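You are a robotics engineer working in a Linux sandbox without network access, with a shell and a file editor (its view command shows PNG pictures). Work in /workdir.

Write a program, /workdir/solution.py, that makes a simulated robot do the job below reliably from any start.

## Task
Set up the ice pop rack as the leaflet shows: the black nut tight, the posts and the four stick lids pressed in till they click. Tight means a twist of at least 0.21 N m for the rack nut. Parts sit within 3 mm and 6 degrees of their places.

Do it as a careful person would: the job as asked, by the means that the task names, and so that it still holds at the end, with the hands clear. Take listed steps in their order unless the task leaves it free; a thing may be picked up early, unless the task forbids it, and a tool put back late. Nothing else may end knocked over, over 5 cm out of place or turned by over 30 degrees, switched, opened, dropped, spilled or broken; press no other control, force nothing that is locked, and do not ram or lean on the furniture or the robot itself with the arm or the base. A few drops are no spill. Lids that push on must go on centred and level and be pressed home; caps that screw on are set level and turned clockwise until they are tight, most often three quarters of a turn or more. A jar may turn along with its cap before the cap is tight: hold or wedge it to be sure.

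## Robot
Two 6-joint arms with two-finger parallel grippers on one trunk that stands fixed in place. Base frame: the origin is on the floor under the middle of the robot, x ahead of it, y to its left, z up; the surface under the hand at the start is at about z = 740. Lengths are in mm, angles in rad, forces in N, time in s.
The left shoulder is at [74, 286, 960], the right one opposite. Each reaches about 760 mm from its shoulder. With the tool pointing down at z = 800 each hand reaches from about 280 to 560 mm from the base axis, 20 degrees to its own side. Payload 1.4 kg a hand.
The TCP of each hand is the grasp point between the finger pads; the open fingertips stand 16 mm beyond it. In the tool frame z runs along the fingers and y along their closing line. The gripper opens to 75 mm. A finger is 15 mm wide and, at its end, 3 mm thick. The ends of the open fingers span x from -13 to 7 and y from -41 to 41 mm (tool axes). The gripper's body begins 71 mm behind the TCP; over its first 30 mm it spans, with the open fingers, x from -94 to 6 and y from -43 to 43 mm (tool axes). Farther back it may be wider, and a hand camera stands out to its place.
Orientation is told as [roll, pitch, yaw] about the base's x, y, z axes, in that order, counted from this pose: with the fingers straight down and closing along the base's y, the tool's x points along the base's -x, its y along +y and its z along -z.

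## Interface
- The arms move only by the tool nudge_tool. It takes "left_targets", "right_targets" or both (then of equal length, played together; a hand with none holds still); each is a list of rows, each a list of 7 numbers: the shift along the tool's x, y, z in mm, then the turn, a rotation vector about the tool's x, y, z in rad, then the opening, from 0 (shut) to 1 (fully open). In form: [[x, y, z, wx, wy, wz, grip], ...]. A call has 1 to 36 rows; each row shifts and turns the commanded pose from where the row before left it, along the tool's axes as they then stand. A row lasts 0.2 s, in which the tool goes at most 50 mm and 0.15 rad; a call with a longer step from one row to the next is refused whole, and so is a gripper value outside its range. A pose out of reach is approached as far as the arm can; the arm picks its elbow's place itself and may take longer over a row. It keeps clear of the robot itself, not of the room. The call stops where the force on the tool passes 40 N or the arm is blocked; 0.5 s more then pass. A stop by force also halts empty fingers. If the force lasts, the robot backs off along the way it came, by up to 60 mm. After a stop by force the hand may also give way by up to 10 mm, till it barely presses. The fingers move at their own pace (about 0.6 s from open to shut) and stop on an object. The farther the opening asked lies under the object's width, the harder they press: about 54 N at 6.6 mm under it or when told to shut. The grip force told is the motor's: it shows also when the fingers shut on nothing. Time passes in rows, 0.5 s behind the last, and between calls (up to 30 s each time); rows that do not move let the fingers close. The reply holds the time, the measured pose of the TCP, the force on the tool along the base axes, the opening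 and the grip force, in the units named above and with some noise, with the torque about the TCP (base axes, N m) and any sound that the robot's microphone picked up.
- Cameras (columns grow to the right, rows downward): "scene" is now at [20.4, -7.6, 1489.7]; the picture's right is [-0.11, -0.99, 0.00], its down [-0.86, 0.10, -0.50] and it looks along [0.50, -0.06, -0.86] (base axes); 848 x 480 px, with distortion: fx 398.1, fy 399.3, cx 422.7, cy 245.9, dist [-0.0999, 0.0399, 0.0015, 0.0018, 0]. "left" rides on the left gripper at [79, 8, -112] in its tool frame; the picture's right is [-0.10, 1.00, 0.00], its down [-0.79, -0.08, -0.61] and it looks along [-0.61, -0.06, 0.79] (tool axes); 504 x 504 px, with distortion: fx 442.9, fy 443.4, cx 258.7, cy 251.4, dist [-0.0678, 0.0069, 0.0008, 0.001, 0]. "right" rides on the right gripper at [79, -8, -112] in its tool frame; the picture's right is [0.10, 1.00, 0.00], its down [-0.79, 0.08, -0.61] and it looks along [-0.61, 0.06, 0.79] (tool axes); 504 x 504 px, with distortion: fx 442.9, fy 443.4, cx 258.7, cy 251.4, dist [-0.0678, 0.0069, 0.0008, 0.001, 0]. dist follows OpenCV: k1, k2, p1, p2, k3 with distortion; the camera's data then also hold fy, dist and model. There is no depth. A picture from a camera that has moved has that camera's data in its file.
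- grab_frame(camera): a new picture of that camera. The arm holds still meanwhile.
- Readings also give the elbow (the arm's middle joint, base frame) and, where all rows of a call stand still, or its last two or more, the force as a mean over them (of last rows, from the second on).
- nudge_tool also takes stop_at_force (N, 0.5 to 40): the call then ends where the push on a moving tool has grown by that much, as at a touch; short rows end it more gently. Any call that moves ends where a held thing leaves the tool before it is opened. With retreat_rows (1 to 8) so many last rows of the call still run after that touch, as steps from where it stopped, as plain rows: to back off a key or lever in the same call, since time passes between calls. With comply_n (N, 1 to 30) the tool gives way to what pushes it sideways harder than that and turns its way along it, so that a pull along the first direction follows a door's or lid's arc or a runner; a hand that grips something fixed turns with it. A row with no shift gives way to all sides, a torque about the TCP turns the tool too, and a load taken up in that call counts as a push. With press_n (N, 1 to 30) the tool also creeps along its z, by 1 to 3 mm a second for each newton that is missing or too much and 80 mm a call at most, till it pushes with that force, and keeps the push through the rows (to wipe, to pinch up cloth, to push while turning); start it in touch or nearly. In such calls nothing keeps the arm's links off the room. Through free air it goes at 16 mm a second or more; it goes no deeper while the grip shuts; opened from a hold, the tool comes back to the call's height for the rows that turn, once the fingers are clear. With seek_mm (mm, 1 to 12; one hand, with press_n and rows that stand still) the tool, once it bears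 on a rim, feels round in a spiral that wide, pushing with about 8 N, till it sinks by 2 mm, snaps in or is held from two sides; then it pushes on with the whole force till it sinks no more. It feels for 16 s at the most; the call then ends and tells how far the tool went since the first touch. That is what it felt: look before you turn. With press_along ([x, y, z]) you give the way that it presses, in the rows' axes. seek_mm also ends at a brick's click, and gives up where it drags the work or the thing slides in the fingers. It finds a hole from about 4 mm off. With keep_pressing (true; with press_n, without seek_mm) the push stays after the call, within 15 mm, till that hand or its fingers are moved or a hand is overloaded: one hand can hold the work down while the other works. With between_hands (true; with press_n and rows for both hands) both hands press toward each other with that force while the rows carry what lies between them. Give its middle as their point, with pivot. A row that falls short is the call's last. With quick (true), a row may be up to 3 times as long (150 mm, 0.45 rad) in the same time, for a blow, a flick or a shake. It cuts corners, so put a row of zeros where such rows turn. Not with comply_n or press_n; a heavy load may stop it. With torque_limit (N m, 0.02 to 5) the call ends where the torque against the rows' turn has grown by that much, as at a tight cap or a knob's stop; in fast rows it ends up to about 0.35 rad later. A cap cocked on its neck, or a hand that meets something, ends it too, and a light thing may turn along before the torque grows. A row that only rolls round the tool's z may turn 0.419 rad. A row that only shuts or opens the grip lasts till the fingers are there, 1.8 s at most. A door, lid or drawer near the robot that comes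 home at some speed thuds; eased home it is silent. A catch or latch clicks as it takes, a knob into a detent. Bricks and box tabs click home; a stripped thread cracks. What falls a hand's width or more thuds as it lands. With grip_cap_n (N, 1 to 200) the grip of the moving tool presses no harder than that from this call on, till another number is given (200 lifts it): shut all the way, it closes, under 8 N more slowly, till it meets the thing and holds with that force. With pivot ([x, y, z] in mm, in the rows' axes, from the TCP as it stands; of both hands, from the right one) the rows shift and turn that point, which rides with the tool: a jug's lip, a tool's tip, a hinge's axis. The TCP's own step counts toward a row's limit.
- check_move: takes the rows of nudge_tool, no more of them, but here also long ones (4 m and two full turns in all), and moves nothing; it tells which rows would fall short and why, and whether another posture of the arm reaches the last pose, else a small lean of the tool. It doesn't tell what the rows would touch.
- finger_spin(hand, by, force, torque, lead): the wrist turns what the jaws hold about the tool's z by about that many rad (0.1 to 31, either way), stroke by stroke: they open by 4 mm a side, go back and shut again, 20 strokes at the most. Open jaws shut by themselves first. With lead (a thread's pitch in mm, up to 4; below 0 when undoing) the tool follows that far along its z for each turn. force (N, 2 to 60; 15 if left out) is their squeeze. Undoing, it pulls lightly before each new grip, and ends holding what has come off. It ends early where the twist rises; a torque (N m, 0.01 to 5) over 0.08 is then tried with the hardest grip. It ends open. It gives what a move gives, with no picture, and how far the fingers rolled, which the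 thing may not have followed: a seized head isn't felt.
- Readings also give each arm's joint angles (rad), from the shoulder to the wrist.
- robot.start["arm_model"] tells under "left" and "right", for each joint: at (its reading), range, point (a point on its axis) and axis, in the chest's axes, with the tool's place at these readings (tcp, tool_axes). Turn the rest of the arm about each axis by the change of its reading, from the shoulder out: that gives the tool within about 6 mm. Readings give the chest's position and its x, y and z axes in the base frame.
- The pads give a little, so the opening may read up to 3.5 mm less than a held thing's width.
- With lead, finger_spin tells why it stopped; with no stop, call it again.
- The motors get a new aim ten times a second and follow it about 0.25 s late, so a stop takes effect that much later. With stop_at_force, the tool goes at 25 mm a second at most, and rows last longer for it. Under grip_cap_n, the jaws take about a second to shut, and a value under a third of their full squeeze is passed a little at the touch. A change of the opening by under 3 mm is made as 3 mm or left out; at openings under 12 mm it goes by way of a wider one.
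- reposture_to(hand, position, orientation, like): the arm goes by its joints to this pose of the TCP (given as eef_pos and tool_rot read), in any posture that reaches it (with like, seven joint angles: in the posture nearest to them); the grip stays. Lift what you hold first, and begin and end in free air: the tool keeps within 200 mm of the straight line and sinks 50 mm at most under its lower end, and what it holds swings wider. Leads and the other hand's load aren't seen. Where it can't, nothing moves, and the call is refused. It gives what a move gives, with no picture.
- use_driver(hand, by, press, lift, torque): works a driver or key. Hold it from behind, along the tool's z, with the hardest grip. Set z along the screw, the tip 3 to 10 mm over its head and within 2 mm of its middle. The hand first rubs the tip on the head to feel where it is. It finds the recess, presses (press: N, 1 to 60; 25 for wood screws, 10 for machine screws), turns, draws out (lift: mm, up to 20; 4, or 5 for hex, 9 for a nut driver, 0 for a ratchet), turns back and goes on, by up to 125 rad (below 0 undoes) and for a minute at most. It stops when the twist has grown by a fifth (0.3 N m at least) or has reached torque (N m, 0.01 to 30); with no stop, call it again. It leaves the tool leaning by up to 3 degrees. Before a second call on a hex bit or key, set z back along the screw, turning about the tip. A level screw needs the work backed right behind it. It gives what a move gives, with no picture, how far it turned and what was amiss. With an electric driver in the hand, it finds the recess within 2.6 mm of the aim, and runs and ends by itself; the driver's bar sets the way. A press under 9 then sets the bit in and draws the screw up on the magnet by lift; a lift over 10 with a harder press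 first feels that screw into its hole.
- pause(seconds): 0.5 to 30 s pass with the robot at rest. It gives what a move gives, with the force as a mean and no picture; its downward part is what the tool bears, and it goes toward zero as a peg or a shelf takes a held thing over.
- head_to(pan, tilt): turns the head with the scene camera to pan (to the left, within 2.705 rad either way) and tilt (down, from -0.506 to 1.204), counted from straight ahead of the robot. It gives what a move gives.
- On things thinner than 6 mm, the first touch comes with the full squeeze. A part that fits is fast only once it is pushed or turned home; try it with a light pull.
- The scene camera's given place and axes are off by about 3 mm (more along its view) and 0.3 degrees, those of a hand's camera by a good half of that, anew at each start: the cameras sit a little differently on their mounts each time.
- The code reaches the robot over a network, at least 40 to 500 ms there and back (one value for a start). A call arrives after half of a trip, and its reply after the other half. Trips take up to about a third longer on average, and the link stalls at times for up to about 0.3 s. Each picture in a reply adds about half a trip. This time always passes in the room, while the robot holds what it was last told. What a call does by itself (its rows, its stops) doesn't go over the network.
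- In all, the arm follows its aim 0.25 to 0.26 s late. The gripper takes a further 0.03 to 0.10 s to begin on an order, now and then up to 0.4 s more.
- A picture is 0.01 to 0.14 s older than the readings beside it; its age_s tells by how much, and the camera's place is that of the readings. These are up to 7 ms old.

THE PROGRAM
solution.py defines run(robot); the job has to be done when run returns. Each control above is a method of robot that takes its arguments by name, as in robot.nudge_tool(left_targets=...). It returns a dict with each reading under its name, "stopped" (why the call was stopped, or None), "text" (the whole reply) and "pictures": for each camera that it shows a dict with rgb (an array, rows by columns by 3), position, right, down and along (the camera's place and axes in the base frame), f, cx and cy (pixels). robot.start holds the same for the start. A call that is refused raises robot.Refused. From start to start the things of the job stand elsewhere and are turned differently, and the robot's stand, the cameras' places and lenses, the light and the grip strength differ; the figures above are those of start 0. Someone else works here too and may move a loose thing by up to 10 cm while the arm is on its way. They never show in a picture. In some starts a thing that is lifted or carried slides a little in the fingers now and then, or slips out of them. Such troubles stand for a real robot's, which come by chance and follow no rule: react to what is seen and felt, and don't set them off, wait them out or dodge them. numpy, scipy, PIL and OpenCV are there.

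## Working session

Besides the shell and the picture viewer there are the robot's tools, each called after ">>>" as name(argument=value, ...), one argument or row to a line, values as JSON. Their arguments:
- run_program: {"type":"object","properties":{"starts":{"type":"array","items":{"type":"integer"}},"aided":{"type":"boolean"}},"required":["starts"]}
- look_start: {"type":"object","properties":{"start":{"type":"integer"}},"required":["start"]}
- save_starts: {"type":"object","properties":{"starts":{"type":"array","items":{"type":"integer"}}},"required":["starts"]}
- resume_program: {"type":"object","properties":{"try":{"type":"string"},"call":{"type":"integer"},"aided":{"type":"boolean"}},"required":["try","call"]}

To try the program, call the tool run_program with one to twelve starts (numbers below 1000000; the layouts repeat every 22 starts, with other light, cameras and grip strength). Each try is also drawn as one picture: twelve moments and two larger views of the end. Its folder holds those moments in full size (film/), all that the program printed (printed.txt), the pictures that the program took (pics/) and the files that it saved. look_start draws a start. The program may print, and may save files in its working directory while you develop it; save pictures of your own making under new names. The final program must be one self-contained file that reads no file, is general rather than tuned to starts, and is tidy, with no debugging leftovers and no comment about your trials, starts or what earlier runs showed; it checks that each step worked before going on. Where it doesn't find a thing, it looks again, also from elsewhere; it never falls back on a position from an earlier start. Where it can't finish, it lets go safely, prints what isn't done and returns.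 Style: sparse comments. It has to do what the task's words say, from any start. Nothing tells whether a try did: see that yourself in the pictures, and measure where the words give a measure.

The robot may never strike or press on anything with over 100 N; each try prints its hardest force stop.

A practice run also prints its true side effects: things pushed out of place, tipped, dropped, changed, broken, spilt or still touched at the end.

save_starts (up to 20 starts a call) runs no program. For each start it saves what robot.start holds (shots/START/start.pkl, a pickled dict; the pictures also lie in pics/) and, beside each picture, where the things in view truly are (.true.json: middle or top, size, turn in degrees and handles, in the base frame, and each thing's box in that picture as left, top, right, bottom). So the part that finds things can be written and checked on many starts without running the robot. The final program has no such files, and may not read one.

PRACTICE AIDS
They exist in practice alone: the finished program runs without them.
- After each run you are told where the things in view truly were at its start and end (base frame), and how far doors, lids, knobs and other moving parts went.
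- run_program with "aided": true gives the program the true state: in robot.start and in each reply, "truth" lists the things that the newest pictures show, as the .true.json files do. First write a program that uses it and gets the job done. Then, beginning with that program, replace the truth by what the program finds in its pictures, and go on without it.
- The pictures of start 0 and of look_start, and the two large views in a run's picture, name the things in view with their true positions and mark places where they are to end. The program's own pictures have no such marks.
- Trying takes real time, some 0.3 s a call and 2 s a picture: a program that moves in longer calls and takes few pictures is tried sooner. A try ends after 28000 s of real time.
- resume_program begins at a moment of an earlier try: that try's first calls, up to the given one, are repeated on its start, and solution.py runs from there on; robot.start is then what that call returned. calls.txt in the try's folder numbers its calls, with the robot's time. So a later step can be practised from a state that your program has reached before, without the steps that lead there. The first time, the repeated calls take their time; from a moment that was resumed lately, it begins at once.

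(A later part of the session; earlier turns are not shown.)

```bash
cd /workdir; cat src/e_view.py src/f_world.py
```

```text
# ---------------------------------------------------------------- pictures

RAIL_TINT = np.array([1.0, 1.012, 0.988], np.float32)
RAIL_ROW = 374
# Range of hue, and least saturation in shade and in glare.
HUES = {"table": (196, 230, 0.14, 0.08), "teal": (160, 196, 0.33, 0.25), "pink": (305, 360, 0.15, 0.1),
        "orange": (8, 42, 0.35, 0.15), "yellow": (42, 72, 0.35, 0.15)}

Fit = namedtuple("Fit", "pose information score share")
Blob = namedtuple("Blob", "view centre point merit")


def project(lens, points):
    k1, k2, p1, p2 = lens["dist"][:4]
    depth = np.maximum(points[..., Z], 1)
    x, y = np.clip(points[..., X] / depth, -1.5, 1.5), np.clip(points[..., Y] / depth, -1.5, 1.5)
    r = x * x + y * y
    gain = 1 + r * (k1 + k2 * r)
    return np.stack([lens["f"] * (x * gain + 2 * p1 * x * y + p2 * (r + 2 * x * x)) + lens["cx"],
                     lens["fy"] * (y * gain + p1 * (r + 2 * y * y) + 2 * p2 * x * y) + lens["cy"]], -1)


def lookup(image, uv):
    h, w = image.shape[:2]
    return image[np.clip(uv[..., 1] + 0.5, 0, h - 1).astype(int), np.clip(uv[..., 0] + 0.5, 0, w - 1).astype(int)]


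def resample(image, uv):
    return cv2.remap(image, np.float32(uv), None, cv2.INTER_LINEAR)


def blur(image, sigma):
    return cv2.GaussianBlur(np.float32(image), (0, 0), sigma)


def grow(mask, pixels):
    kernel = cv2.getStructuringElement(cv2.MORPH_ELLIPSE, (2 * abs(pixels) + 1,) * 2)
    return (cv2.dilate if pixels > 0 else cv2.erode)(np.uint8(mask), kernel, borderValue=0) > 0


def fill(size, hulls):
    mask = np.zeros(size, np.uint8)
    for hull in np.int32(hulls * 8):
        cv2.fillConvexPoly(mask, cv2.convexHull(hull), 1, shift=3)
    return mask > 0


def clear_pixels(arm, width, border):
    """Where the gripper does not block its own camera."""
    fingers = np.array([[(x, s * (width / 2 + y), z) for z, back, t in FINGER for x in (8, back) for y in (0, t)]
                        for s in BOTH])
    clear = ~fill(arm.lens["rgb"].shape[:2], project(arm.lens, apply(inv(arm.eye()), fingers)))
    clear[RAIL_ROW:] = False
    return grow(clear, -border)


def nudged(shape, pose, v):
    """The pose shifted and turned by v about the shape's middle, along the axes that it is given in."""
    return about(apply(pose, shape.middle), twist(v)) @ pose


def offset(shape, a, b):
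    """The nudge that leads from a to b."""
    return np.r_[apply(b, shape.middle) - apply(a, shape.middle), untwist(b @ inv(a))[3:]]


class View:
    """A picture of a hand camera: its colours, its edges, and the fitting of shapes to them."""

    def __init__(self, arm, picture):
        self.arm, self.q = arm, arm.q
        self.used = set()
        self.clear = clear_pixels(arm, arm.width, 6)
        rgb = np.float32(picture["rgb"]) / 255
        rail = rgb[RAIL_ROW + 66:, 150:400].mean((0, 1))
        rgb = blur(np.minimum(rgb * RAIL_TINT * rail.mean() / rail, 1), 0.7)
        hue, saturation, value = cv2.split(cv2.cvtColor(rgb, cv2.COLOR_RGB2HSV))
        self.tints = {name: (hue > low) & (hue <= high) & (saturation > np.interp(value, (0.6, 0.9), least))
                      for name, (low, high, *least) in HUES.items()}
        self.tints["grey"] = ~np.any(list(self.tints.values()), 0)
        self.tints["solid"] = ~self.tints["table"]
        lit = self.tints["table"] & self.clear
        sums = [cv2.blur(np.float32(lit * a), (81, 81)) for a in (value, 1)]
        shade = value * (sums[1] + 0.03) / (sums[0] + 0.03 * np.median(value[self.clear]))
        self.tints["black"] = (shade < 0.48) & (saturation < 0.45) | (shade < 0.85) & (saturation < 0.15)
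        lab = cv2.cvtColor(rgb, cv2.COLOR_RGB2Lab)
        gx, gy = (cv2.Scharr(lab, -1, dx, 1 - dx, scale=1 / 32) for dx in (1, 0))
        doubled = np.dstack([(gx * gx - gy * gy).sum(-1), 2 * (gx * gy).sum(-1)])
        self.edges = doubled / np.sqrt(norm(doubled, axis=-1, keepdims=True) + 1e-6)
        self.refresh()

    def refresh(self):
        self.camera = self.arm.tool(self.q) @ self.arm.eye()
        self.eye, self.into = self.camera[:3, 3], inv(self.camera)

    def pixels(self, points):
        return project(self.arm.lens, apply(self.into, points))

    def ray(self, uv):
        lens = self.arm.lens
        matrix = np.array([[lens["f"], 0, lens["cx"]], [0, lens["fy"], lens["cy"]], [0, 0, 1]])
        flat = cv2.undistortPoints(np.float64([[uv]]), matrix, np.float64(lens["dist"]))
        return self.camera[:3, :3] @ np.r_[flat.ravel(), 1]

    def silhouette(self, shape, pose):
        return fill(self.clear.shape, self.pixels(apply(pose, shape.hulls)))

    def outline(self, shape, pose, others, count):
        """The visible part of the outline in the shape's frame, and its share of the whole."""
        eye = apply(inv(pose), self.eye)
        outline = shape.outline(eye, max(2.5 / self.arm.lens["f"], 14 * shape.radius / norm(eye - shape.middle) / count))
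        own = ~shape.hides(outline.points, eye)
        points = apply(pose, outline.points)
        seen = own & lookup(self.clear, self.pixels(points))
        for other, at in others:
            seen[seen] = ~other.hides(apply(inv(at), points[seen]), apply(inv(at), self.eye))
        return Outline(*[a[seen] for a in outline]), outline.weights[seen].sum() / (outline.weights[own].sum() + 1e-6)

    def trace(self, shape, pose, outline):
        """Pixels of the outline, its outward normals, and how a nudge moves it along them."""
        points = apply(pose, outline.points)
        uv = self.pixels(points)
        slopes = (self.pixels(points[:, None] + 0.01 * np.eye(3)) - uv[:, None]) / 0.01
        normals = unit(np.einsum("nk,nkj->nj", outline.tangents @ pose[:3, :3].T, slopes))[:, ::-1] * [1, -1]
        normals *= np.sign(((uv - self.pixels(apply(pose, outline.middles))) * normals).sum(-1, keepdims=True))
        rates = np.einsum("nkj,nj->nk", slopes, normals)
        return uv, normals, np.c_[rates, np.cross(points - apply(pose, shape.middle), rates)]

    def nearest_edges(self, uv, normals, tint, reach):
        """How far along each normal the likeliest edge lies, and how good it is."""
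        steps = np.arange(-int(reach) - 2, int(reach) + 3, 0.7)
        lines = uv[:, None] + steps[:, None] * normals[:, None]
        doubled = np.c_[normals[:, 0] ** 2 - normals[:, 1] ** 2, 2 * normals.prod(1)]
        strength = np.maximum(np.einsum("nsk,nk->ns", resample(self.edges, lines), doubled), 0)
        before, peak, after = strength[:, :-2], strength[:, 1:-1], strength[:, 2:]
        quality = (peak >= before) * (peak > after) * peak**2 / (peak**2 + 2) * lookup(self.clear, lines[:, 1:-1])
        quality *= 0.3 + 0.7 * lookup(self.tints[tint], lines[:, 1:-1] - 1.7 * normals[:, None])
        best = np.arange(len(uv)), (quality * peak**0.3 * np.exp(-(steps[1:-1] / reach) ** 2)).argmax(1)
        fine = 0.35 * (after - before)[best] / np.maximum((2 * peak - before - after)[best], 1e-6)
        return steps[1:-1][best[1]] + np.clip(fine, -0.4, 0.4), quality[best]

    def refine(self, shape, tint, pose, expected, covariance, others, reach):
        """Fits the shape's outline to the edges, starting at pose. A seventh unknown swells the outline."""
        roughness = 0.3 * self.arm.lens["f"] / norm(apply(pose, shape.middle) - self.eye)
        prior = np.linalg.inv(block_diag(covariance, 0.1 + 0.15 * roughness**2))
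        reaches = np.r_[np.geomspace(max(reach, 2.5), 2.5, 2 + int(reach**0.7)), 2]
        for k, reach in enumerate(reaches):
            if k % 3 == 0 or k == len(reaches) - 1:
                outline, share = self.outline(shape, pose, others, 260)
            if len(outline.points) < 12:
                return Fit(pose, np.zeros((6, 6)), 0.0, 0.0)
            uv, normals, rates = self.trace(shape, pose, outline)
            errors, quality = self.nearest_edges(uv, normals, tint, reach)
            rates, lag = np.c_[rates, np.ones(len(uv))], np.r_[offset(shape, expected, pose), 0]
            scale, step = np.hypot(0.25 * reach, roughness), np.zeros(7)
            for _ in range(4):
                weights = outline.weights * quality / (1 + ((errors - rates @ step) / scale) ** 2)
                weights *= min(1, 60 / len(weights)) / scale**2
                information = rates.T @ (weights[:, None] * rates)
                step = np.linalg.solve(information + prior, rates.T @ (weights * errors) - prior @ lag)
            pose = nudged(shape, pose, step[:6])
        information = (information - np.outer(information[6], information[6]) / (information + prior)[6, 6])[:6, :6]
        hits = quality * np.exp(-((errors - rates @ step) / (2.2 * scale)) ** 2)
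        inner = lookup(self.silhouette(shape, pose), uv + 2.5 * normals)
        return Fit(pose, information, np.average(hits, weights=np.where(inner, 0.3 * outline.weights, 1)), share)

    def candidates(self, shape, tint, expected, covariance, outline, spread, rng):
        """A few poses, drawn from a wide prior and bred over ever sharper edges, that suit the picture."""
        uv, normals, rates = self.trace(shape, expected, outline)
        doubled = np.c_[normals[:, 0] ** 2 - normals[:, 1] ** 2, 2 * normals.prod(1)] * outline.weights[:, None]
        field = self.edges / (norm(self.edges, axis=-1, keepdims=True) + 3) * self.clear[..., None]
        root, inside = np.linalg.cholesky(covariance), self.tints[tint] & self.clear
        draws, width = np.zeros((1, 6)), 1.2
        for sigma in np.geomspace(max(spread / 5, 2), 1.5, 3):
            draws = np.vstack([draws, draws[rng.integers(len(draws), size=700)] + width * rng.normal(size=(700, 6))])
            at = self.pixels(apply(nudged(shape, expected, draws @ root.T), outline.points))
            match = (lookup(blur(field, sigma) * (1 + sigma), at) * doubled).sum(-1)
            match = np.minimum(match, 1) * (0.4 + lookup(blur(inside, sigma), at - 1.5 * sigma * normals))
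            draws = draws[np.argsort(0.002 * (draws**2).sum(1) - match.mean(1))[:24]]
            width = min(1.3 * sigma / spread, 0.5)
        picks = []
        for v in draws @ root.T:
            if all(np.abs(rates @ (v - other)).mean() > 2.5 for other in picks):
                picks.append(v)
        return nudged(shape, expected, np.array(picks[:3]))

    def locate(self, shape, tint, expected, covariance, others, rng):
        """The best fit near the expected pose."""
        outline, share = self.outline(shape, expected, others, 110)
        if len(outline.points) < 8:
            return Fit(expected, np.zeros((6, 6)), 0.0, 0.0)
        rates = self.trace(shape, expected, outline)[2]
        spread = np.sqrt(np.einsum("ni,ij,nj->n", rates, covariance, rates).mean())
        fits = [self.refine(shape, tint, expected, expected, covariance, others, min(2 + 2 * spread, 12))]
        if spread > 2 and fits[0].score < 0.8:
            fits += [self.refine(shape, tint, pose, expected, covariance, others, 4)
                     for pose in self.candidates(shape, tint, expected, covariance, outline, spread, rng)]
        return max(fits, key=lambda fit: fit.score * min(1, fit.share / share + 0.2))

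    def ground(self):
        """The table seen from above: 1 where something covers it, -1 where it is bare, else 0."""
        cells = CELLS[::2, ::2]
        points = np.dstack([cells, np.full(cells.shape[:2], TABLE + BOARD)])
        uv, rays = self.pixels(points), points - self.eye
        cover = 1.0 * lookup(self.tints["grey"], uv) - lookup(self.tints["table"], uv)
        return np.float32(cover * lookup(self.clear, uv) * (rays[..., Z] < -0.45 * norm(rays, axis=-1)))

    def blobs(self, kind, mask):
        """Patches of mask of about the size of a part."""
        mask = np.uint8(grow(grow(mask & self.clear, -1), 1))
        _, labels, stats, centres = cv2.connectedComponentsWithStats(mask)
        girth, blocked = np.ptp(SHAPES[kind].corners, axis=0), ~grow(self.clear, -3)
        for k in np.nonzero(stats[1:, cv2.CC_STAT_AREA] > 70)[0] + 1:
            ray = self.ray(centres[k])
            depth = (TABLE + 25 - self.eye[Z]) / min(ray[Z], -1e-3)
            area = stats[k, cv2.CC_STAT_AREA] * (depth / self.arm.lens["f"]) ** 2
            if ray[Z] < -0.5 * norm(ray) and 0.35 * girth[X] * girth[Y] < area < 2.8 * girth[Y] * girth[Z]:
                cut = (blocked & (labels == k)).sum() / np.sqrt(stats[k, cv2.CC_STAT_AREA])
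                yield Blob(self, centres[k], self.eye + ray * depth, 200 / depth - cut)

    def guesses(self, kind, centre, mask, seen):
        """The resting poses of a part whose silhouettes cover the mask best, near a pixel."""
        shape, ray = SHAPES[kind], self.ray(centre)
        poses = np.array([spin(Z, turn) @ rest for rest in rests(kind) for turn in headings(kind, rest, 24)])
        middles = apply(poses, shape.middle)
        depths = (TABLE + 3 + middles[:, Z:] - self.eye[Z]) / ray[Z]
        poses[:, :3, 3] += self.eye + depths * ray - middles
        hulls = self.pixels(apply(poses, shape.corners)).reshape(len(poses), -1, 2 * RING, 2) - centre
        zoom = 40 / np.abs(hulls).max()
        warp = np.c_[zoom * np.eye(2), 76 - zoom * centre]
        evidence = cv2.warpAffine(np.float32((2.0 * grow(mask, 1) - 1) * seen), warp, (153, 153))
        matches = []
        for pose, hull, depth in zip(poses, hulls, depths):
            inside = fill((89, 89), zoom * hull + 44)
            template = np.float32(1.4 * inside - 0.4 * grow(inside, 4))
            _, match, _, at = cv2.minMaxLoc(cv2.matchTemplate(evidence, template, cv2.TM_CCORR))
            matches.append(match / np.abs(template).sum())
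            pose[:3, 3] += depth * (self.ray(centre + (np.array(at) - 32) / zoom) - ray)
        order = np.argsort(matches)[::-1]
        by_rest = order[np.unique(poses[order, Z, :3].round(2), axis=0, return_index=True)[1]]
        return [poses[k] for k in order if matches[k] > max(0.35, 0.72 * max(matches)) and k in (*order[:3], *by_rest)]


def footprints(kind, ground):
    """Where the outline of a flat thing matches the ground map best: (match, pose), best first."""
    a, b = SHAPES[kind].blocks[0].section[:2]
    cells = np.mgrid[-44:45, -44:45].transpose(1, 2, 0) * 2 * CELL
    turns = np.arange(0, np.pi, rad(4)) - np.pi
    matches = []
    for turn in turns:
        beyond = (np.abs(cells @ spin(Z, turn)[:2, :2]) - (a, b)).max(-1)
        inside, around = beyond < 0, (beyond > 0) & (beyond < 22)
        matches.append(cv2.filter2D(ground, -1, np.float32(inside / inside.sum() - around / around.sum()) / 2,
                                    borderType=cv2.BORDER_CONSTANT))
    best, angle = np.max(matches, 0), np.argmax(matches, 0)
    peaks = np.argwhere((best == cv2.dilate(best, np.ones((15, 15)))) & (best > 0.3))
    height = TABLE + (REST if kind == "plate" else 0)
    found = [(best[i, j], shift(*CELLS[2 * i, 2 * j], height) @ spin(Z, turns[angle[i, j]])) for i, j in peaks]
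    return sorted(found, key=lambda item: -item[0])[:3]
# ---------------------------------------------------------------- the world

FIT_FLOOR = np.r_[0.3, 0.3, 0.3, rad([0.25, 0.25, 0.15])]
ON_TABLE = np.r_[60, 60, 0.3, rad([0.1, 0.1, 15])]
STANDING = np.r_[12, 12, 4, rad([0.3, 0.3, 15])]
LYING = np.r_[12, 12, 4, rad([7, 7, 12])]
ROUGHLY = np.r_[4, 4, 3, rad([2, 2, 2])]
SLIPPED = np.r_[6, 6, 6, rad([7, 7, 7])]
SHOVED = np.r_[45, 45, 0.3, rad([0.1, 0.1, 10])]
GOOD, FAIR = 0.62, 0.5


class Thing:
    """A thing with its pose: in the base frame, or in the tool's frame while an arm holds it."""

    def __init__(self, kind, shape, pose, slot):
        self.kind, self.shape, self.tint = kind, shape, TINTS.get(kind, "solid")
        self.pose, self.slot, self.holder = pose, slot, None

    def place(self):
        return self.holder.tool() @ self.pose if self.holder else self.pose

    def middle(self):
        return apply(self.place(), self.shape.middle)


class World:
    """The arms' errors and the things' poses, estimated together by one Kalman filter."""

    def __init__(self, robot):
        self.robot, self.rng = robot, np.random.default_rng(0)
        self.arms = [Arm(robot, name) for name in ("left", "right")]
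        self.covariance = np.diag(np.tile(ERROR_SPREAD, 2) ** 2)
        self.things, self.shapes = [], dict(SHAPES)
        self.scenery = blind_heights()

    def all(self, kind):
        return [thing for thing in self.things if thing.kind == kind]

    def add(self, kind, pose, spread, parent=None):
        taken = {thing.slot[0] for thing in self.things}
        first = min(set(range(2 * len(ERROR_MEAN), len(self.covariance) + 1, 6)) - taken)
        thing = Thing(kind, self.shapes[kind], pose, first + np.arange(6))
        self.covariance = np.pad(self.covariance, (0, max(first + 6 - len(self.covariance), 0)))
        self.things.append(thing)
        self.reset(thing, pose, spread, parent)
        return thing

    def forget(self, thing):
        self.things.remove(thing)
        if thing.holder:
            thing.holder.held = None

    def reset(self, thing, pose, spread, parent=None):
        """Starts the estimate of a thing afresh, tied to a parent if it has one."""
        thing.pose = pose
        link = np.eye(len(self.covariance))
        link[thing.slot] = 0
        if parent:
            link[thing.slot, parent.slot] = 1
            link[np.ix_(thing.slot[:3], parent.slot[3:])] = np.cross(np.eye(3), thing.middle() - parent.middle()).T
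        self.covariance = link @ self.covariance @ link.T
        self.loosen(thing, spread)

    def loosen(self, thing, spread):
        self.covariance[thing.slot, thing.slot] += np.square(spread)

    def attend(self, view):
        """Moves the local part of the arm's error to the posture of a view."""
        arm = view.arm
        kept, slot = arm.nearness(view.q), arm.slot[LOCAL]
        arm.error[LOCAL] *= kept
        arm.anchor = view.q
        self.covariance[slot] *= kept
        self.covariance[:, slot] *= kept
        self.covariance[slot, slot] += (1 - kept**2) * ERROR_SPREAD[LOCAL] ** 2
        view.refresh()

    def link(self, view, thing):
        """How the filter's state nudges a thing against the camera."""
        rows, arm = np.zeros((6, len(self.covariance))), view.arm
        camera = arm.sensitivity(view.q, thing.middle())
        if thing.holder:
            rows[:, arm.slot[LENS]] = -camera[:, LENS]
            rows[:, thing.slot] = np.kron(np.eye(2), arm.tool()[:3, :3])
        else:
            rows[:, arm.slot], rows[:, thing.slot] = -camera, np.eye(6)
        return rows

    def doubt(self, view, thing):
        rows = self.link(view, thing)
        return rows @ self.covariance @ rows.T + np.diag(FIT_FLOOR**2)

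    def in_front(self, view, shape, pose, but=None):
        """The things that may hide some of a shape from the camera."""
        sight = apply(pose, shape.middle) - view.eye
        near = []
        for other in self.things:
            to_other = other.middle() - view.eye
            apart_by = np.arccos(np.clip(unit(sight) @ unit(to_other), -1, 1))
            if other is not but and apart_by < 1.1 * (shape.radius / norm(sight) + other.shape.radius / norm(to_other)):
                near.append((other.shape, other.place()))
        return near

    def fit(self, view, thing, spread=0.0):
        others = self.in_front(view, thing.shape, thing.place(), thing)
        covariance = self.doubt(view, thing) + np.eye(6) * np.square(spread)
        return view.locate(thing.shape, thing.tint, thing.place(), covariance, others, self.rng)

    def update(self, view, thing, fit):
        """Takes a fit into the filter; False if it is too far from what was expected."""
        seen = view.into @ fit.pose
        information = np.linalg.solve(np.eye(6) + fit.information * FIT_FLOOR**2, fit.information)
        total = np.zeros(len(self.covariance))
        for attempt in range(4):
            rows, miss = self.link(view, thing), offset(thing.shape, thing.place(), view.camera @ seen)
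            weight = np.linalg.solve(np.eye(6) + information @ rows @ self.covariance @ rows.T, information)
            if attempt == 0 and miss @ weight @ miss > 40:
                return False
            gain = self.covariance @ rows.T @ weight
            step = gain @ (miss + rows @ total) - total
            total += step
            for arm in self.arms:
                arm.error += step[arm.slot]
            for other in self.things:
                other.pose = nudged(other.shape, other.pose, step[other.slot])
            view.refresh()
            if norm((rows @ step) / FIT_FLOOR) < 8:
                break
        self.covariance -= gain @ rows @ self.covariance
        self.covariance = (self.covariance + self.covariance.T) / 2
        view.used.add(thing)
        return True

    def digest(self, views, things):
        """Uses every clear sighting of the things in the views."""
        for view in views:
            self.attend(view)
            for thing in things:
                if thing not in view.used:
                    fit = self.fit(view, thing)
                    if fit.score > FAIR and fit.share > 0.3:
                        self.update(view, thing, fit)

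    def find_flat(self, kind, views):
        """Finds the base, the plate or a board by its footprint."""
        maps = []
        for view in views:
            self.attend(view)
            maps.append(view.ground())
        if kind == "base":
            leads = [(match, pose, view) for view, ground in zip(views, maps) for match, pose in footprints(kind, ground)]
        else:
            known = self.footprint([thing for thing in self.things if thing.tint == "solid"], 0)
            ground = np.sum(maps, 0) / (np.abs(maps).sum(0) + np.float32(0.1)) * ~known
            leads = [(match, pose, view) for match, pose in footprints(kind, ground) for view in self.facing(views, kind, pose)]
        best = (0.0, None, None, None)
        for _, pose, view in sorted(leads, key=lambda lead: -lead[0])[:5]:
            for turn in (0, np.pi)[:1 + (kind == "mold board")]:
                thing = self.add(kind, pose @ spin(Z, turn), ON_TABLE * [0.15, 0.15, 1, 1, 1, 0.2])
                self.attend(view)
                fit = self.fit(view, thing)
                self.forget(thing)
                if fit.score > (GOOD if kind == "base" else FAIR) and fit.share > 0.45 and fit.score + 0.3 * fit.share > best[0]:
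                    best = (fit.score + 0.3 * fit.share, thing.pose, view, view.into @ fit.pose, fit)
        if not best[0]:
            return None
        _, pose, view, seen, fit = best
        thing = self.add(kind, pose, ON_TABLE)
        self.attend(view)
        self.update(view, thing, fit._replace(pose=view.camera @ seen))
        self.digest(views, [thing])
        return thing

    def footprint(self, things, pixels):
        heights = np.zeros(GRID, np.float32)
        for thing in things:
            heights = stamp(heights, thing.shape, thing.pose)
        return grow(heights[::2, ::2] > 0, pixels)

    def facing(self, views, kind, pose):
        shares = [view.outline(SHAPES[kind], pose, [], 80)[1] for view in views]
        return [views[k] for k in np.argsort(shares)[::-1][:2]]

    def covered(self, view, things):
        mask = np.zeros_like(view.clear)
        for thing in things:
            mask |= view.silhouette(thing.shape, thing.place())
        return mask

    def find_parts(self, kind, views):
        """Finds parts of a kind as patches of their colour that nothing known accounts for."""
        tint, tried = TINTS[kind], set()
        while True:
            blobs, known = [], {}
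            for view in views:
                self.attend(view)
                known[view] = grow(self.covered(view, [t for t in self.things if tint == "grey" or t.tint == tint]), 3)
                blobs += [blob for blob in view.blobs(kind, view.tints[tint] & ~known[view])
                          if self.on_table(blob.point) and (view, *blob.centre) not in tried]
            for view, centre, _, _ in sorted(blobs, key=lambda blob: -blob.merit):
                tried.add((view, *centre))
                self.attend(view)
                pose = self.identify(kind, view, view.guesses(kind, centre, view.tints[tint], view.clear & ~known[view]), views)
                if pose is not None:
                    thing = self.add(kind, *settled(kind, pose))
                    self.digest([view, *views], [thing])
                    break
            else:
                return

    def identify(self, kind, view, guesses, views):
        """The guess that fits the view well and the other views best, if there is one."""
        def refined(view, pose, spread):
            others = self.in_front(view, SHAPES[kind], pose)
            return view.refine(SHAPES[kind], TINTS[kind], pose, pose, np.diag(spread**2), others, 7)

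        best = (GOOD, None)
        for guess in guesses:
            fit = refined(view, guess, settled(kind, guess)[1])
            if fit.score > FAIR and fit.share > 0.5:
                rest = self.facing([other for other in views if other is not view], kind, fit.pose)
                fits = [fit] + [refined(other, fit.pose, ROUGHLY) for other in rest]
                score = np.average([fit.score for fit in fits], weights=[fit.share**2 for fit in fits])
                best = max(best, (score + 0.03 * (guess[Z, Z] > 0.9), fit.pose), key=lambda item: item[0])
        return best[1]

    def look(self, arm):
        """Takes a picture and brings everything in it up to date."""
        view = self.snap(arm)
        self.attend(view)
        doubtful = []
        for thing in sorted(self.things, key=lambda thing: -thing.shape.radius):
            if thing.kind != "plate rest" and thing.holder in (None, arm):
                fit = self.fit(view, thing)
                if fit.share > 0.15 and not (fit.score > FAIR and self.update(view, thing, fit)):
                    doubtful.append((thing, fit))
        for thing, fit in doubtful:
            if fit.share > 0.3 and not self.regain(view, thing, fit) and self.missing(view, thing):
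                self.forget(thing)
        return view

    def snap(self, arm):
        reply = self.robot.grab_frame(camera=arm.name)
        return View(arm, reply["pictures"][arm.name])

    def regain(self, view, thing, old):
        """Looks for a thing somewhat away from where it was."""
        for spread in (SLIPPED,) if thing.holder or thing.kind in TINTS else (SLIPPED, SHOVED):
            if not thing.holder and lean(thing.pose) < 0.02:
                spread = np.minimum(spread, ON_TABLE)
            fit = self.fit(view, thing, spread)
            if fit.score > max(GOOD, old.score - 0.03) and fit.share > 0.3:
                self.loosen(thing, spread)
                return self.update(view, thing, fit)
        return False

    def missing(self, view, thing):
        """Whether the picture shows that a thing is not where it was."""
        others = [other for other in self.things if other is not thing and other.shape.radius < 100]
        inside = grow(view.silhouette(thing.shape, thing.place()), -2) & view.clear & ~self.covered(view, others)
        return inside.sum() > 150 and view.tints[thing.tint][inside].mean() < 0.45 and thing.kind != "base"

    def map_scenery(self, views):
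        """Takes what stands behind the rack, and was never seen as bare table, as a steep wall."""
        bare = self.footprint(self.things, 3)
        for view in views:
            self.attend(view)
            bare |= view.ground() < 0
        unknown = grow(grow(~bare, -6), 6) & (CELLS[::2, ::2, X] > self.all("base")[0].middle()[X] + 120)
        rows = np.arange(len(unknown))[:, None]
        behind_foot = (rows - np.maximum.accumulate(rows * ~unknown)) * 2 * CELL
        heights = np.minimum(TABLE + 30 * unknown + 4 * behind_foot, 1020)
        self.scenery = np.maximum(robot_heights(), np.float32(np.kron(heights, np.ones((2, 2)))))

    def space(self, without=()):
        heights = self.scenery
        for thing in self.things:
            if not thing.holder and thing not in without:
                heights = stamp(heights, thing.shape, thing.pose)
        return Space(heights)

    def in_the_way(self, shape, pose, but, margin=4.0):
        """The loose parts that touch a shape, or lie over it."""
        raised = inv(shift(z=np.arange(0.0, 90, 6)) @ pose)
        return [thing for thing in self.things if thing.kind in COUNTS and thing is not but and not thing.holder
                and norm(thing.middle() - apply(pose, shape.middle)) < shape.radius + thing.shape.radius + 90
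                and shape.clearance(carry(raised @ thing.pose, thing.shape.balls)).min() < margin]

    def on_table(self, point):
        rack = self.all("base")[0].middle()
        return -230 < point[X] - rack[X] < 330 and abs(point[Y] - rack[Y]) < 700


def settled(kind, pose):
    """A pose and its spread; what nearly stands on end does so exactly."""
    if abs(pose[Z, Z]) < np.cos(rad(14)):
        return pose, LYING
    upright = align(pose[:3, Z], [0, 0, np.sign(pose[Z, Z])])
    return about(apply(pose, SHAPES[kind].middle), upright) @ pose, STANDING
```

```bash
cd /workdir; cat src/g_plan.py; cat dev/p1.py dev/h.py dev/sv.py dev/x_look.py dev/par.sh dev/build.sh
```

```text
# ---------------------------------------------------------------- planning

APPROACH, HOVER = 60.0, 10.0

# Where the jaws may close on a part: turn of the closing line, width, height on the part's axis, cost.
GRIPS = {
    "post": [(0, 17.6, height, 0) for height in (48, 60, 70)],
    "nut": [(0, 29, 15, 0)],
    "round mold": [(0, 40, 83, 0), (0, 30.3, 50, 1)],
    "flat mold": [(0, 47.4, 83, 0), (np.pi / 2, 30, 83, 0), (0, 37.6, 50, 1), (np.pi / 2, 20.5, 50, 1)],
    "round lid": [(0, 14, height, 0) for height in (24, 31, 39)],
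    "flat lid": [(turn, width, height, 0) for turn, width in ((0, 17.8), (np.pi / 2, 6)) for height in (24, 31, 39)],
}
# For pressing: the height of the shoulder that the fingertips bear on, and the neck that they straddle.
NECKS = {"post": (78, [(0, 8.8)]), "round lid": (10.9, [(0, 14)]), "flat lid": (11, [(0, 17.8), (np.pi / 2, 6)])}

# Places on the base: x and z when seated, how far above that the part is let go, how far it slides in,
# and how much higher than planned it may stall.
Seat = namedtuple("Seat", "xs z drop depth stall")
SEATS = {
    "post": Seat((-POST_X, POST_X), 10, 2.5, 11, 4),
    "plate": Seat((0.0,), 88, 0, 18, 4),
    "nut": Seat((0.0,), 93, 7, 13, 3),
    "round mold": Seat((-ROUND_X, ROUND_X), 17, 8, 76, 25),
    "flat mold": Seat((-FLAT_X, FLAT_X), 17, 8, 76, 25),
    "round lid": Seat((-ROUND_X, ROUND_X), 97.9, 2, 57, 5),
    "flat lid": Seat((-FLAT_X, FLAT_X), 97.9, 2, 57, 5),
}

Grasps = namedtuple("Grasps", "poses widths costs")


class Berth(namedtuple("Berth", "host local depth stall cost")):
    """A pose in which a part may be let go: on a host thing, or on the table."""

    @property
    def pose(self):
        return self.host.pose @ self.local if self.host else self.local


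def seat_berth(rack, kind, x, cost=0.0):
    seat = SEATS[kind]
    return Berth(rack, shift(x, 0, seat.z + seat.drop), seat.depth - seat.drop, seat.stall, cost)


def symmetries(kind):
    count = 24 if is_round(kind) else 2
    return spin(Z, np.arange(count) * 2 * np.pi / count)


def pinch(turn, height, pitch, pad=(0, 0, 8)):
    """The tool's pose in a part's frame when the point pad of the tool lies on the part's axis."""
    return spin(Z, turn) @ shift(z=height) @ spin(Y, pitch) @ DOWN @ shift(*-np.array(pad))


@cache
def grasps(kind):
    """The ways to hold a part, each in all its symmetric forms."""
    if kind == "plate":
        ways = [(shift(x=80) @ pinch(turn, 2.5, pitch, (0, 0, 11)), 23, abs(abs(pitch) - 0.4))
                for turn in (-np.pi / 2, np.pi / 2) for pitch in np.arange(-5, 6) * 0.145]
    else:
        shape, ways = SHAPES[kind], []
        for turn, width, height, cost in GRIPS[kind]:
            others = np.array([not b.z0 < height < b.z1 for b in shape.blocks if not b.hole])
            for pitch in rad(np.arange(-110, 111, 10)):
                pose = pinch(turn, height, pitch)
                coming = carry(pose @ shift(z=-np.arange(0.0, 50, 8)), hand_balls(width + 14))
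                closed = shape.clearance(carry(pose, hand_balls(width)))[others]
                if shape.clearance(coming).min() > 2 and closed.min() > 0.8:
                    ways.append((pose, width, cost + 0.5 * pitch**2))
    poses, widths, costs = map(np.array, zip(*ways))
    return Grasps(symmetries(kind) @ poses[:, None], widths, costs)


def rate(arm, space, tools, width, lift, play=7.0):
    """What it costs to come to these tool poses with the jaws play mm wider than width, and to lift from them."""
    costs = np.full(len(tools), np.inf)
    lifts = shift(z=lift + np.zeros(len(tools)))
    q = arm.rough_joints(np.array([tools, tools @ shift(z=-APPROACH), lifts @ tools]))
    room = slack(q).min(0)
    fingers = [hand_balls(width + play) - [0, 0, back, 0] for back in (0, 12, 32)]
    hand = np.vstack(fingers + [hand_balls(OPEN) + [0, 0, -APPROACH, 3]])
    usable = np.nonzero(room > 0.07)[0]
    for k in np.array_split(usable, len(usable) // 400 + 1) if len(usable) else ():
        balls = np.concatenate([arm.balls(q[0, k], hand), arm.balls(q[2, k], hand_balls(width))], 1)
        for margin, cost in ((0.5, 2.0), (3, 0.6), (6, 0.0)):
            free = space.gap(balls, margin) > min(margin + 1, 3)
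            k, balls = k[free], balls[free]
            costs[k] = cost + 5 * np.maximum(0.3 - room[k], 0)
    return costs


class Plan:
    """The cheapest way to take a part to a berth, regrasping it on the way if need be."""

    def __init__(self, world, thing, goal, spare, taboo, aside=False):
        self.world, self.thing, self.taboo = world, thing, taboo
        self.space, self.grasps = world.space([thing]), grasps(thing.kind)
        self.berths = [goal]
        first = self.table(thing.pose[None], np.array([self.lift()]), 0.6)[0]
        self.cost = np.inf
        if np.isinf(first.min()):
            return
        tables = self.berth_tables([goal])
        for more, enough in ((list, 3.5), (lambda: spare + self.stands(), 11), (self.beds, 0)):
            berths = more()
            self.berths += berths
            tables = np.concatenate([tables, self.berth_tables(berths)])
            costs = np.array([berth.cost for berth in self.berths])
            self.to_go = np.r_[0, np.full(len(costs) - 1, np.inf)]
            for _ in range(3):
                holding = (tables + self.to_go[:, None, None]).min(0)
                self.to_go[1:] = ((tables + holding).min((1, 2)) + costs)[1:]
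            if aside:
                on_rack = [berth.host is goal.host for berth in self.berths]
                self.to_go = np.where(on_rack, np.inf, np.minimum(self.to_go, costs + 12) / 2)
            total = first + (tables + self.to_go[:, None, None]).min(0)[..., None]
            self.cost = total.min()
            if self.cost < enough:
                break
        a, c, s = np.unravel_index(total.argmin(), total.shape)
        self.arm, self.grasp, self.width = world.arms[a], self.grasps.poses[c, s], self.grasps.widths[c]

    def lift(self):
        """How far the part has to rise to come free."""
        if "lid" in self.thing.kind and lean(self.thing.pose) < 0.5:
            return 57 + HOVER
        return 76 + HOVER if self.thing.middle()[Z] > TABLE + 56 and "mold" in self.thing.kind else 25.0

    def table(self, poses, lifts, slant):
        """Costs by pose, arm, grasp and symmetric form; slant limits how far the closing line dips."""
        dips = np.einsum("nk,cskj->ncsj", poses[:, Z, :3], self.grasps.poses[..., :3, :3])
        fair = (np.abs(dips[..., Y]) < slant) & (dips[..., Z] < 0.2)
        costs = np.full((len(poses), 2, *fair.shape[1:]), np.inf)
        for a, arm in enumerate(self.world.arms):
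            near = norm(poses[:, :3, 3] - shoulder(arm.side), axis=1) < 850
            for width in set(self.grasps.widths):
                n, c, s = np.nonzero(fair & near[:, None, None] & (self.grasps.widths == width)[:, None])
                if len(n):
                    tools = poses[n] @ self.grasps.poses[c, s]
                    costs[n, a, c, s] = (self.rate(arm, tools, width, lifts[n]) + self.grasps.costs[c] / 2
                                         + 2 * np.abs(dips[n, c, s, Y]))
        return costs

    def rate(self, arm, tools, width, lift):
        costs = rate(arm, self.space, tools, width, lift)
        for failed_arm, failed in self.taboo:
            distance, angle = apart(failed, tools)
            costs += (failed_arm is arm) * 2.5 * np.exp(-(distance / 30) ** 2 - (angle / 0.3) ** 2)
        return costs

    def berth_tables(self, berths):
        poses = np.array([berth.pose for berth in berths]).reshape(-1, 4, 4)
        return self.table(poses, np.array([berth.depth + HOVER + 8 for berth in berths]), 0.1).min(-1)

    def spots(self, radius):
        """Free places on the table."""
        rack = self.world.all("base")[0].middle()
        x, y = lattice(np.arange(max(rack[X] - 130, 250), rack[X] + 220, 45), rack[Y] + np.arange(-600, 601, 45))
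        points = np.c_[x, y, np.full(len(x), TABLE)]
        ring_of_balls = np.c_[ring(radius - 20), np.full((RING, 2), (21, 20))]
        free = self.space.gap(carry(shift(*points.T), np.vstack([ring_of_balls, [0, 0, 21, 20]])), 5) > 0
        return points[free]

    def table_berths(self, wanted, turns, radius, cost):
        kind, berths = self.thing.kind, []
        for rest in filter(wanted, rests(kind)):
            rest = shift(*apply(rest, self.thing.shape.middle) * [-1, -1, 0]) @ rest
            spots = self.spots(radius)
            berths += [Berth(None, shift(*spot) @ spin(Z, turn) @ rest, 0, 7, cost + lean(rest) * is_round(kind))
                       for spot in spots[::len(spots) // 30 + 1] for turn in headings(kind, rest, turns)]
        return berths

    def stands(self):
        """Berths that leave the part upright."""
        kind = self.thing.kind
        if kind in ("nut", "round mold", "flat mold"):
            return self.table_berths(lambda rest: rest[Z, Z] > 0.99, 8, 45, 3)
        if kind == "post":
            hosts = [(board, shift(*at, 9.4), 10) for board in self.world.all("mold board") for at in HOLDERS]
        else:
            hosts = [(board, shift(x, y, 64.8) @ spin(Z, turn), 51) for board in self.world.all("lid board")
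                     for x, y in TUBES for turn in headings(kind, np.eye(4), 12) if "lid" in kind]
        berths = [Berth(host, local, depth, 4, 3.5) for host, local, depth in hosts]
        return [berth for berth in berths if not self.world.in_the_way(self.thing.shape, berth.pose, self.thing)]

    def beds(self):
        """Berths that leave the part lying."""
        kind = self.thing.kind
        if kind == "plate":
            return []
        steady = min((rest for rest in rests(kind) if abs(rest[Z, Z]) < 0.9), key=lambda rest: -lean(rest) - abs(rest[Z, X]))
        return self.table_berths(lambda rest: np.allclose(rest, steady), 12, 62, 4.5)

    def berth_for(self, arm):
        """The best berth for the part as the arm really holds it, and the part's turn in it."""
        forms = symmetries(self.thing.kind)
        order = np.argsort(self.to_go)[:np.isfinite(self.to_go).sum()]
        poses = np.array([self.berths[k].pose for k in order])[:, None] @ forms
        lifts = np.repeat([self.berths[k].depth + HOVER for k in order], len(forms))
        tools = (poses @ inv(self.thing.pose)).reshape(-1, 4, 4)
        costs = self.rate(arm, tools, self.width, lifts) + np.where(np.abs(tools[:, Z, Y]) < 0.3, 0, np.inf)
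        costs += np.repeat(self.to_go[order], len(forms))
        if np.isinf(costs.min()):
            raise Setback(f"there is no place for the {self.thing.kind} as it is held")
        k, s = divmod(costs.argmin(), len(forms))
        berth = self.berths[order[k]]
        return berth._replace(local=berth.local @ forms[s]), order[k] == 0
# offline planner check on the surveyed worlds (cached)
from v2 import *
import os,h
def world(s):
    f=f'/workdir/dev/w{s}.pkl'; st,_=survey(s); w=World(Fake(st))
    if not os.path.exists(f):
        w,views=load(s)
        for kind in ('base','mold board','lid board','plate'): w.find_flat(kind,views)
        w.digest(views,w.things)
        for kind in list(TINTS)[1:]: w.find_parts(kind,views)
        w.map_scenery(views)
        pickle.dump(([(t.kind,t.pose) for t in w.things],[a.error for a in w.arms],np.float16(w.scenery-740)),open(f,'wb')); w=World(Fake(st))
    T,E,sc=pickle.load(open(f,'rb')); w.scenery=np.float32(sc)+740
    for a,e in zip(w.arms,E): a.error=e
    for k,p in T: w.add(k,p,ROUGHLY)
    for at in HOLDERS: w.add('post',w.all('mold board')[0].pose@shift(*at,9.4),ROUGHLY)
    w.add('plate rest',w.all('plate')[0].pose@shift(z=-REST),ROUGHLY)
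    return w
def journey(w,thing,x,spare,aside=False):
    out=''; rack=w.all('base')[0]
    for hop in range(5):
        p=Plan(w,thing,seat_berth(rack,thing.kind,x),spare,[],aside)
        if np.isinf(p.cost): return out+'FAIL',False
        tool=thing.pose@p.grasp; old=thing.pose; thing.pose=inv(p.grasp); thing.holder=p.arm
        b,final=p.berth_for(p.arm); thing.holder=None; thing.pose=b.pose
        out+='%s%.0f(%.1f)>%s '%(p.arm.name[0].upper(),np.degrees(np.arccos(-p.grasp[2,2])),p.cost,'' if final else b.host.kind[:4] if b.host else 'lie' if lean(b.pose)>.1 else 'stand')
        if final or aside: return out,True
    return out+'LOOP',False
if __name__=='__main__':
  for s in map(int,sys.argv[1:]):
    w=world(s); rack=w.all('base')[0]; t0=time.time(); L=[]
    for kind,seat in SEATS.items():
        if kind in('post','plate'):
            o=rack if kind=='post' else w.all('plate')[0]
            for t in w.in_the_way(o.shape,o.pose,o): L.append('clear %s %s'%(t.kind,journey(w,t,SEATS[t.kind].xs[0],[],True)[0]))
        xs=list(seat.xs)
        while xs:
            sp=lambda x:[seat_berth(rack,kind,o,3) for o in xs if o!=x]
            C={x:min([(Plan(w,t,seat_berth(rack,kind,x),sp(x),[]).cost,i) for i,t in enumerate(w.all(kind))]) for x in xs}
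            x=max(xs,key=lambda x:C[x]); t=w.all(kind)[C[x][1]]
            o,ok=journey(w,t,x,sp(x)); L.append(kind.replace('round ','r').replace('flat ','f')+' '+o); xs.remove(x); w.forget(t)
            rack.shape=Shape(rack.shape.blocks+moved(t.shape.blocks,x,seat.z))
    print(s,'%.0fs'%(time.time()-t0),'| '.join(L),flush=True)
"offline harness"
import sys,time; sys.path.insert(0,'/workdir/dev')
import glob
exec('\n'.join(open(f).read() for f in sorted(glob.glob('/workdir/src/[a-z]_*.py'))))
from sv import *
np.set_printoptions(suppress=True,linewidth=170,precision=2)
class Fake:
    def __init__(s,st): s.start=st
def draw(view,im,shape,pose,others=(),col=(255,0,0),k=1):
    o,_=view.outline(shape,pose,others,500)
    for p in view.pixels(apply(pose,o.points)): cv2.circle(im,tuple(np.int32(((p+.5)*k-.5)*8)),5,col,-1,cv2.LINE_AA,3)
NAMES={'mold plate':'plate','round pop mold':'round mold','flat pop mold':'flat mold','rack post':'post','rack nut':'nut','round stick lid':'round lid','flat stick lid':'flat lid','rack base':'base'}
import pickle,glob,cv2,numpy as np
def survey(s):
    st,log=pickle.load(open(glob.glob(f'/workdir/runs/01[01]_start{s}/survey.pkl')[0],'rb'))
    for p in list(st['pictures'].values())+[l['pic'] for l in log]: p['rgb']=cv2.imdecode(p['rgb'],1)
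    return st,log
def truths(s):
    st,log=survey(s); out={}
    for tr in [st['truth']]+[l['truth'] for l in log]:
        for t in (tr['things'] if isinstance(tr,dict) else tr): out[t['name'],tuple(t['centre'])]=t
    return sorted(out.values(),key=lambda t:t['name'])
def sheet(ims,cols,path,size=None):
    if size: ims=[cv2.resize(i,(size,size),interpolation=cv2.INTER_AREA) for i in ims]
    ims=list(ims)+[np.zeros_like(ims[0])]*(-len(ims)%cols)
    cv2.imwrite(path,np.vstack([np.hstack(ims[i:i+cols]) for i in range(0,len(ims),cols)])[...,::-1])
def project(lens, points):
    k1, k2, p1, p2 = lens["dist"][:4]
    depth = np.maximum(points[..., Z], 1)
    x, y = np.clip(points[..., X] / depth, -1.5, 1.5), np.clip(points[..., Y] / depth, -1.5, 1.5)
    r = x * x + y * y
    gain = 1 + r * (k1 + k2 * r)
    return np.stack([lens["f"] * (x * gain + 2 * p1 * x * y + p2 * (r + 2 * x * x)) + lens["cx"],
                     lens["fy"] * (y * gain + p1 * (r + 2 * y * y) + 2 * p2 * x * y) + lens["cy"]], -1)
def clear_pixels(arm, width, border):
    mask = np.ones(arm.lens["rgb"].shape[:2], np.uint8)
    for s in BOTH:
        corners = np.array([(x, s * (width / 2 + y), z) for z, back, t in FINGER for x in (8, back) for y in (0, t)])
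        hull = cv2.convexHull(np.int32(project(arm.lens, apply(inv(arm.eye()), corners))))
        cv2.fillConvexPoly(mask, hull, 0)
    mask[378:] = 0
    return cv2.erode(mask, np.ones((2 * border + 1,) * 2), borderValue=0)
def lookup(image, uv):
    h, w = image.shape[:2]
    return image[np.clip(uv[..., 1] + 0.5, 0, h - 1).astype(int), np.clip(uv[..., 0] + 0.5, 0, w - 1).astype(int)]
def vantages(arm, space, rng, count=5000):
    q = rng.uniform([-0.9, -0.5, 0.6, -0.6, 0.5, -1.9], [1.1, 1.1, 2.5, 1.45, 2.64, 1.9], (count, 6))
    eyes = arm.frames(q)[:, 6] @ arm.eye()
    keep = (eyes[:, Z, :3] @ [0, -0.15, 1] < -0.65) & (eyes[:, Z, 3] > 900)
    q, eyes = q[keep], eyes[keep]
    keep = space.gap(arm.balls(q, hand_balls(OPEN)), 25) > 25
    return q[keep], eyes[keep]
def sight(arm, eyes, points, space, border=22):
    local = apply(inv(eyes), points)
    seen = lookup(clear_pixels(arm, OPEN, border), project(arm.lens, local)) > 0
    e, p = np.nonzero(seen)
    seen[e, p] = space.in_sight(points[p], eyes[e, :3, 3])
    distance = norm(local, axis=-1)
    steepness = (eyes[:, None, Z, 3] - points[:, Z]) / distance
    return seen * np.minimum(330 / distance, 1) * np.clip(2.5 * steepness - 1, 0, 1)
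def survey_plan(arms, rng, n):
    heights = np.maximum(robot_heights(), 880 * (CELLS[..., X] > 170)); heights[CELLS[..., X] > 600] = 1030
    blind, bare = Space(heights), Space(robot_heights())
    x, y = lattice(np.arange(200, 760, 40.), np.arange(-660, 640, 40.))
    points = np.c_[x, y, np.full(len(x), TABLE + 10)]
    points = points[np.hypot(x - 60, np.abs(y) - 300) < 690]
    middle = (np.abs(points[:, X] - 440) < 130) & (np.abs(points[:, Y] + 50) < 230)
    pool = []
    for arm in arms:
        q, eyes = vantages(arm, blind, rng); pool.append((q, sight(arm, eyes, points, bare)))
    need = np.ones(len(points)); chosen = [[], []]
    for k in range(n):
        gains = [(s @ (need * middle if k < 2 else need)) * (k > 1 or k == a) for a, (q, s) in enumerate(pool)]
        a = int(np.argmax([g.max() for g in gains])); i = gains[a].argmax()
        chosen[a].append(pool[a][0][i]); need *= 1 - np.minimum(pool[a][1][i] * 1.2, .85)
    for c in chosen:
        for k in range(1, len(c)):
            c[k:] = sorted(c[k:], key=lambda q: norm(q - c[k - 1]))
    return chosen, blind
def run(robot):
    import pickle, time
    t0 = time.time(); rng = np.random.default_rng(0); arms = [Arm(robot, n) for n in ("left", "right")]; log = []
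    chosen, blind = survey_plan(arms, rng, 12)
    arms[1].travel([PARKED])
    for arm, qs in zip(arms, chosen):
        for q in qs + [PARKED]:
            if q is PARKED and arm is arms[1]: break
            route = blind.route(arm, q, hand_balls(OPEN), rng); ok = arm.travel(route)
            if q is PARKED: continue
            r = robot.grab_frame(camera=arm.name); pic = dict(r["pictures"][arm.name]); pic['rgb'] = cv2.imencode('.png', pic['rgb'])[1]
            log.append(dict(hand=arm.name, pic=pic, q=arm.q, width=arm.width, truth=r.get('truth')))
    st = {k: v for k, v in robot.start.items() if k != 'pictures'}; st['pictures'] = {n: {**robot.start['pictures'][n], 'rgb': cv2.imencode('.png', robot.start['pictures'][n]['rgb'])[1]} for n in ('left', 'right')}
    pickle.dump((st, log), open('survey.pkl', 'wb')); print('wall', t0, time.time() - t0)
export OMP_NUM_THREADS=1 OPENBLAS_NUM_THREADS=1
python $1 0 1 2 3 4 5 6 7 8 9 > o0.txt 2>&1 & python $1 10 11 12 13 14 15 16 17 18 19 > o1.txt 2>&1; wait; cat o0.txt o1.txt
cd /workdir; cat src/[a-z]_*.py $@ > solution.py; python -c "import solution" ; wc -l solution.py; date
```

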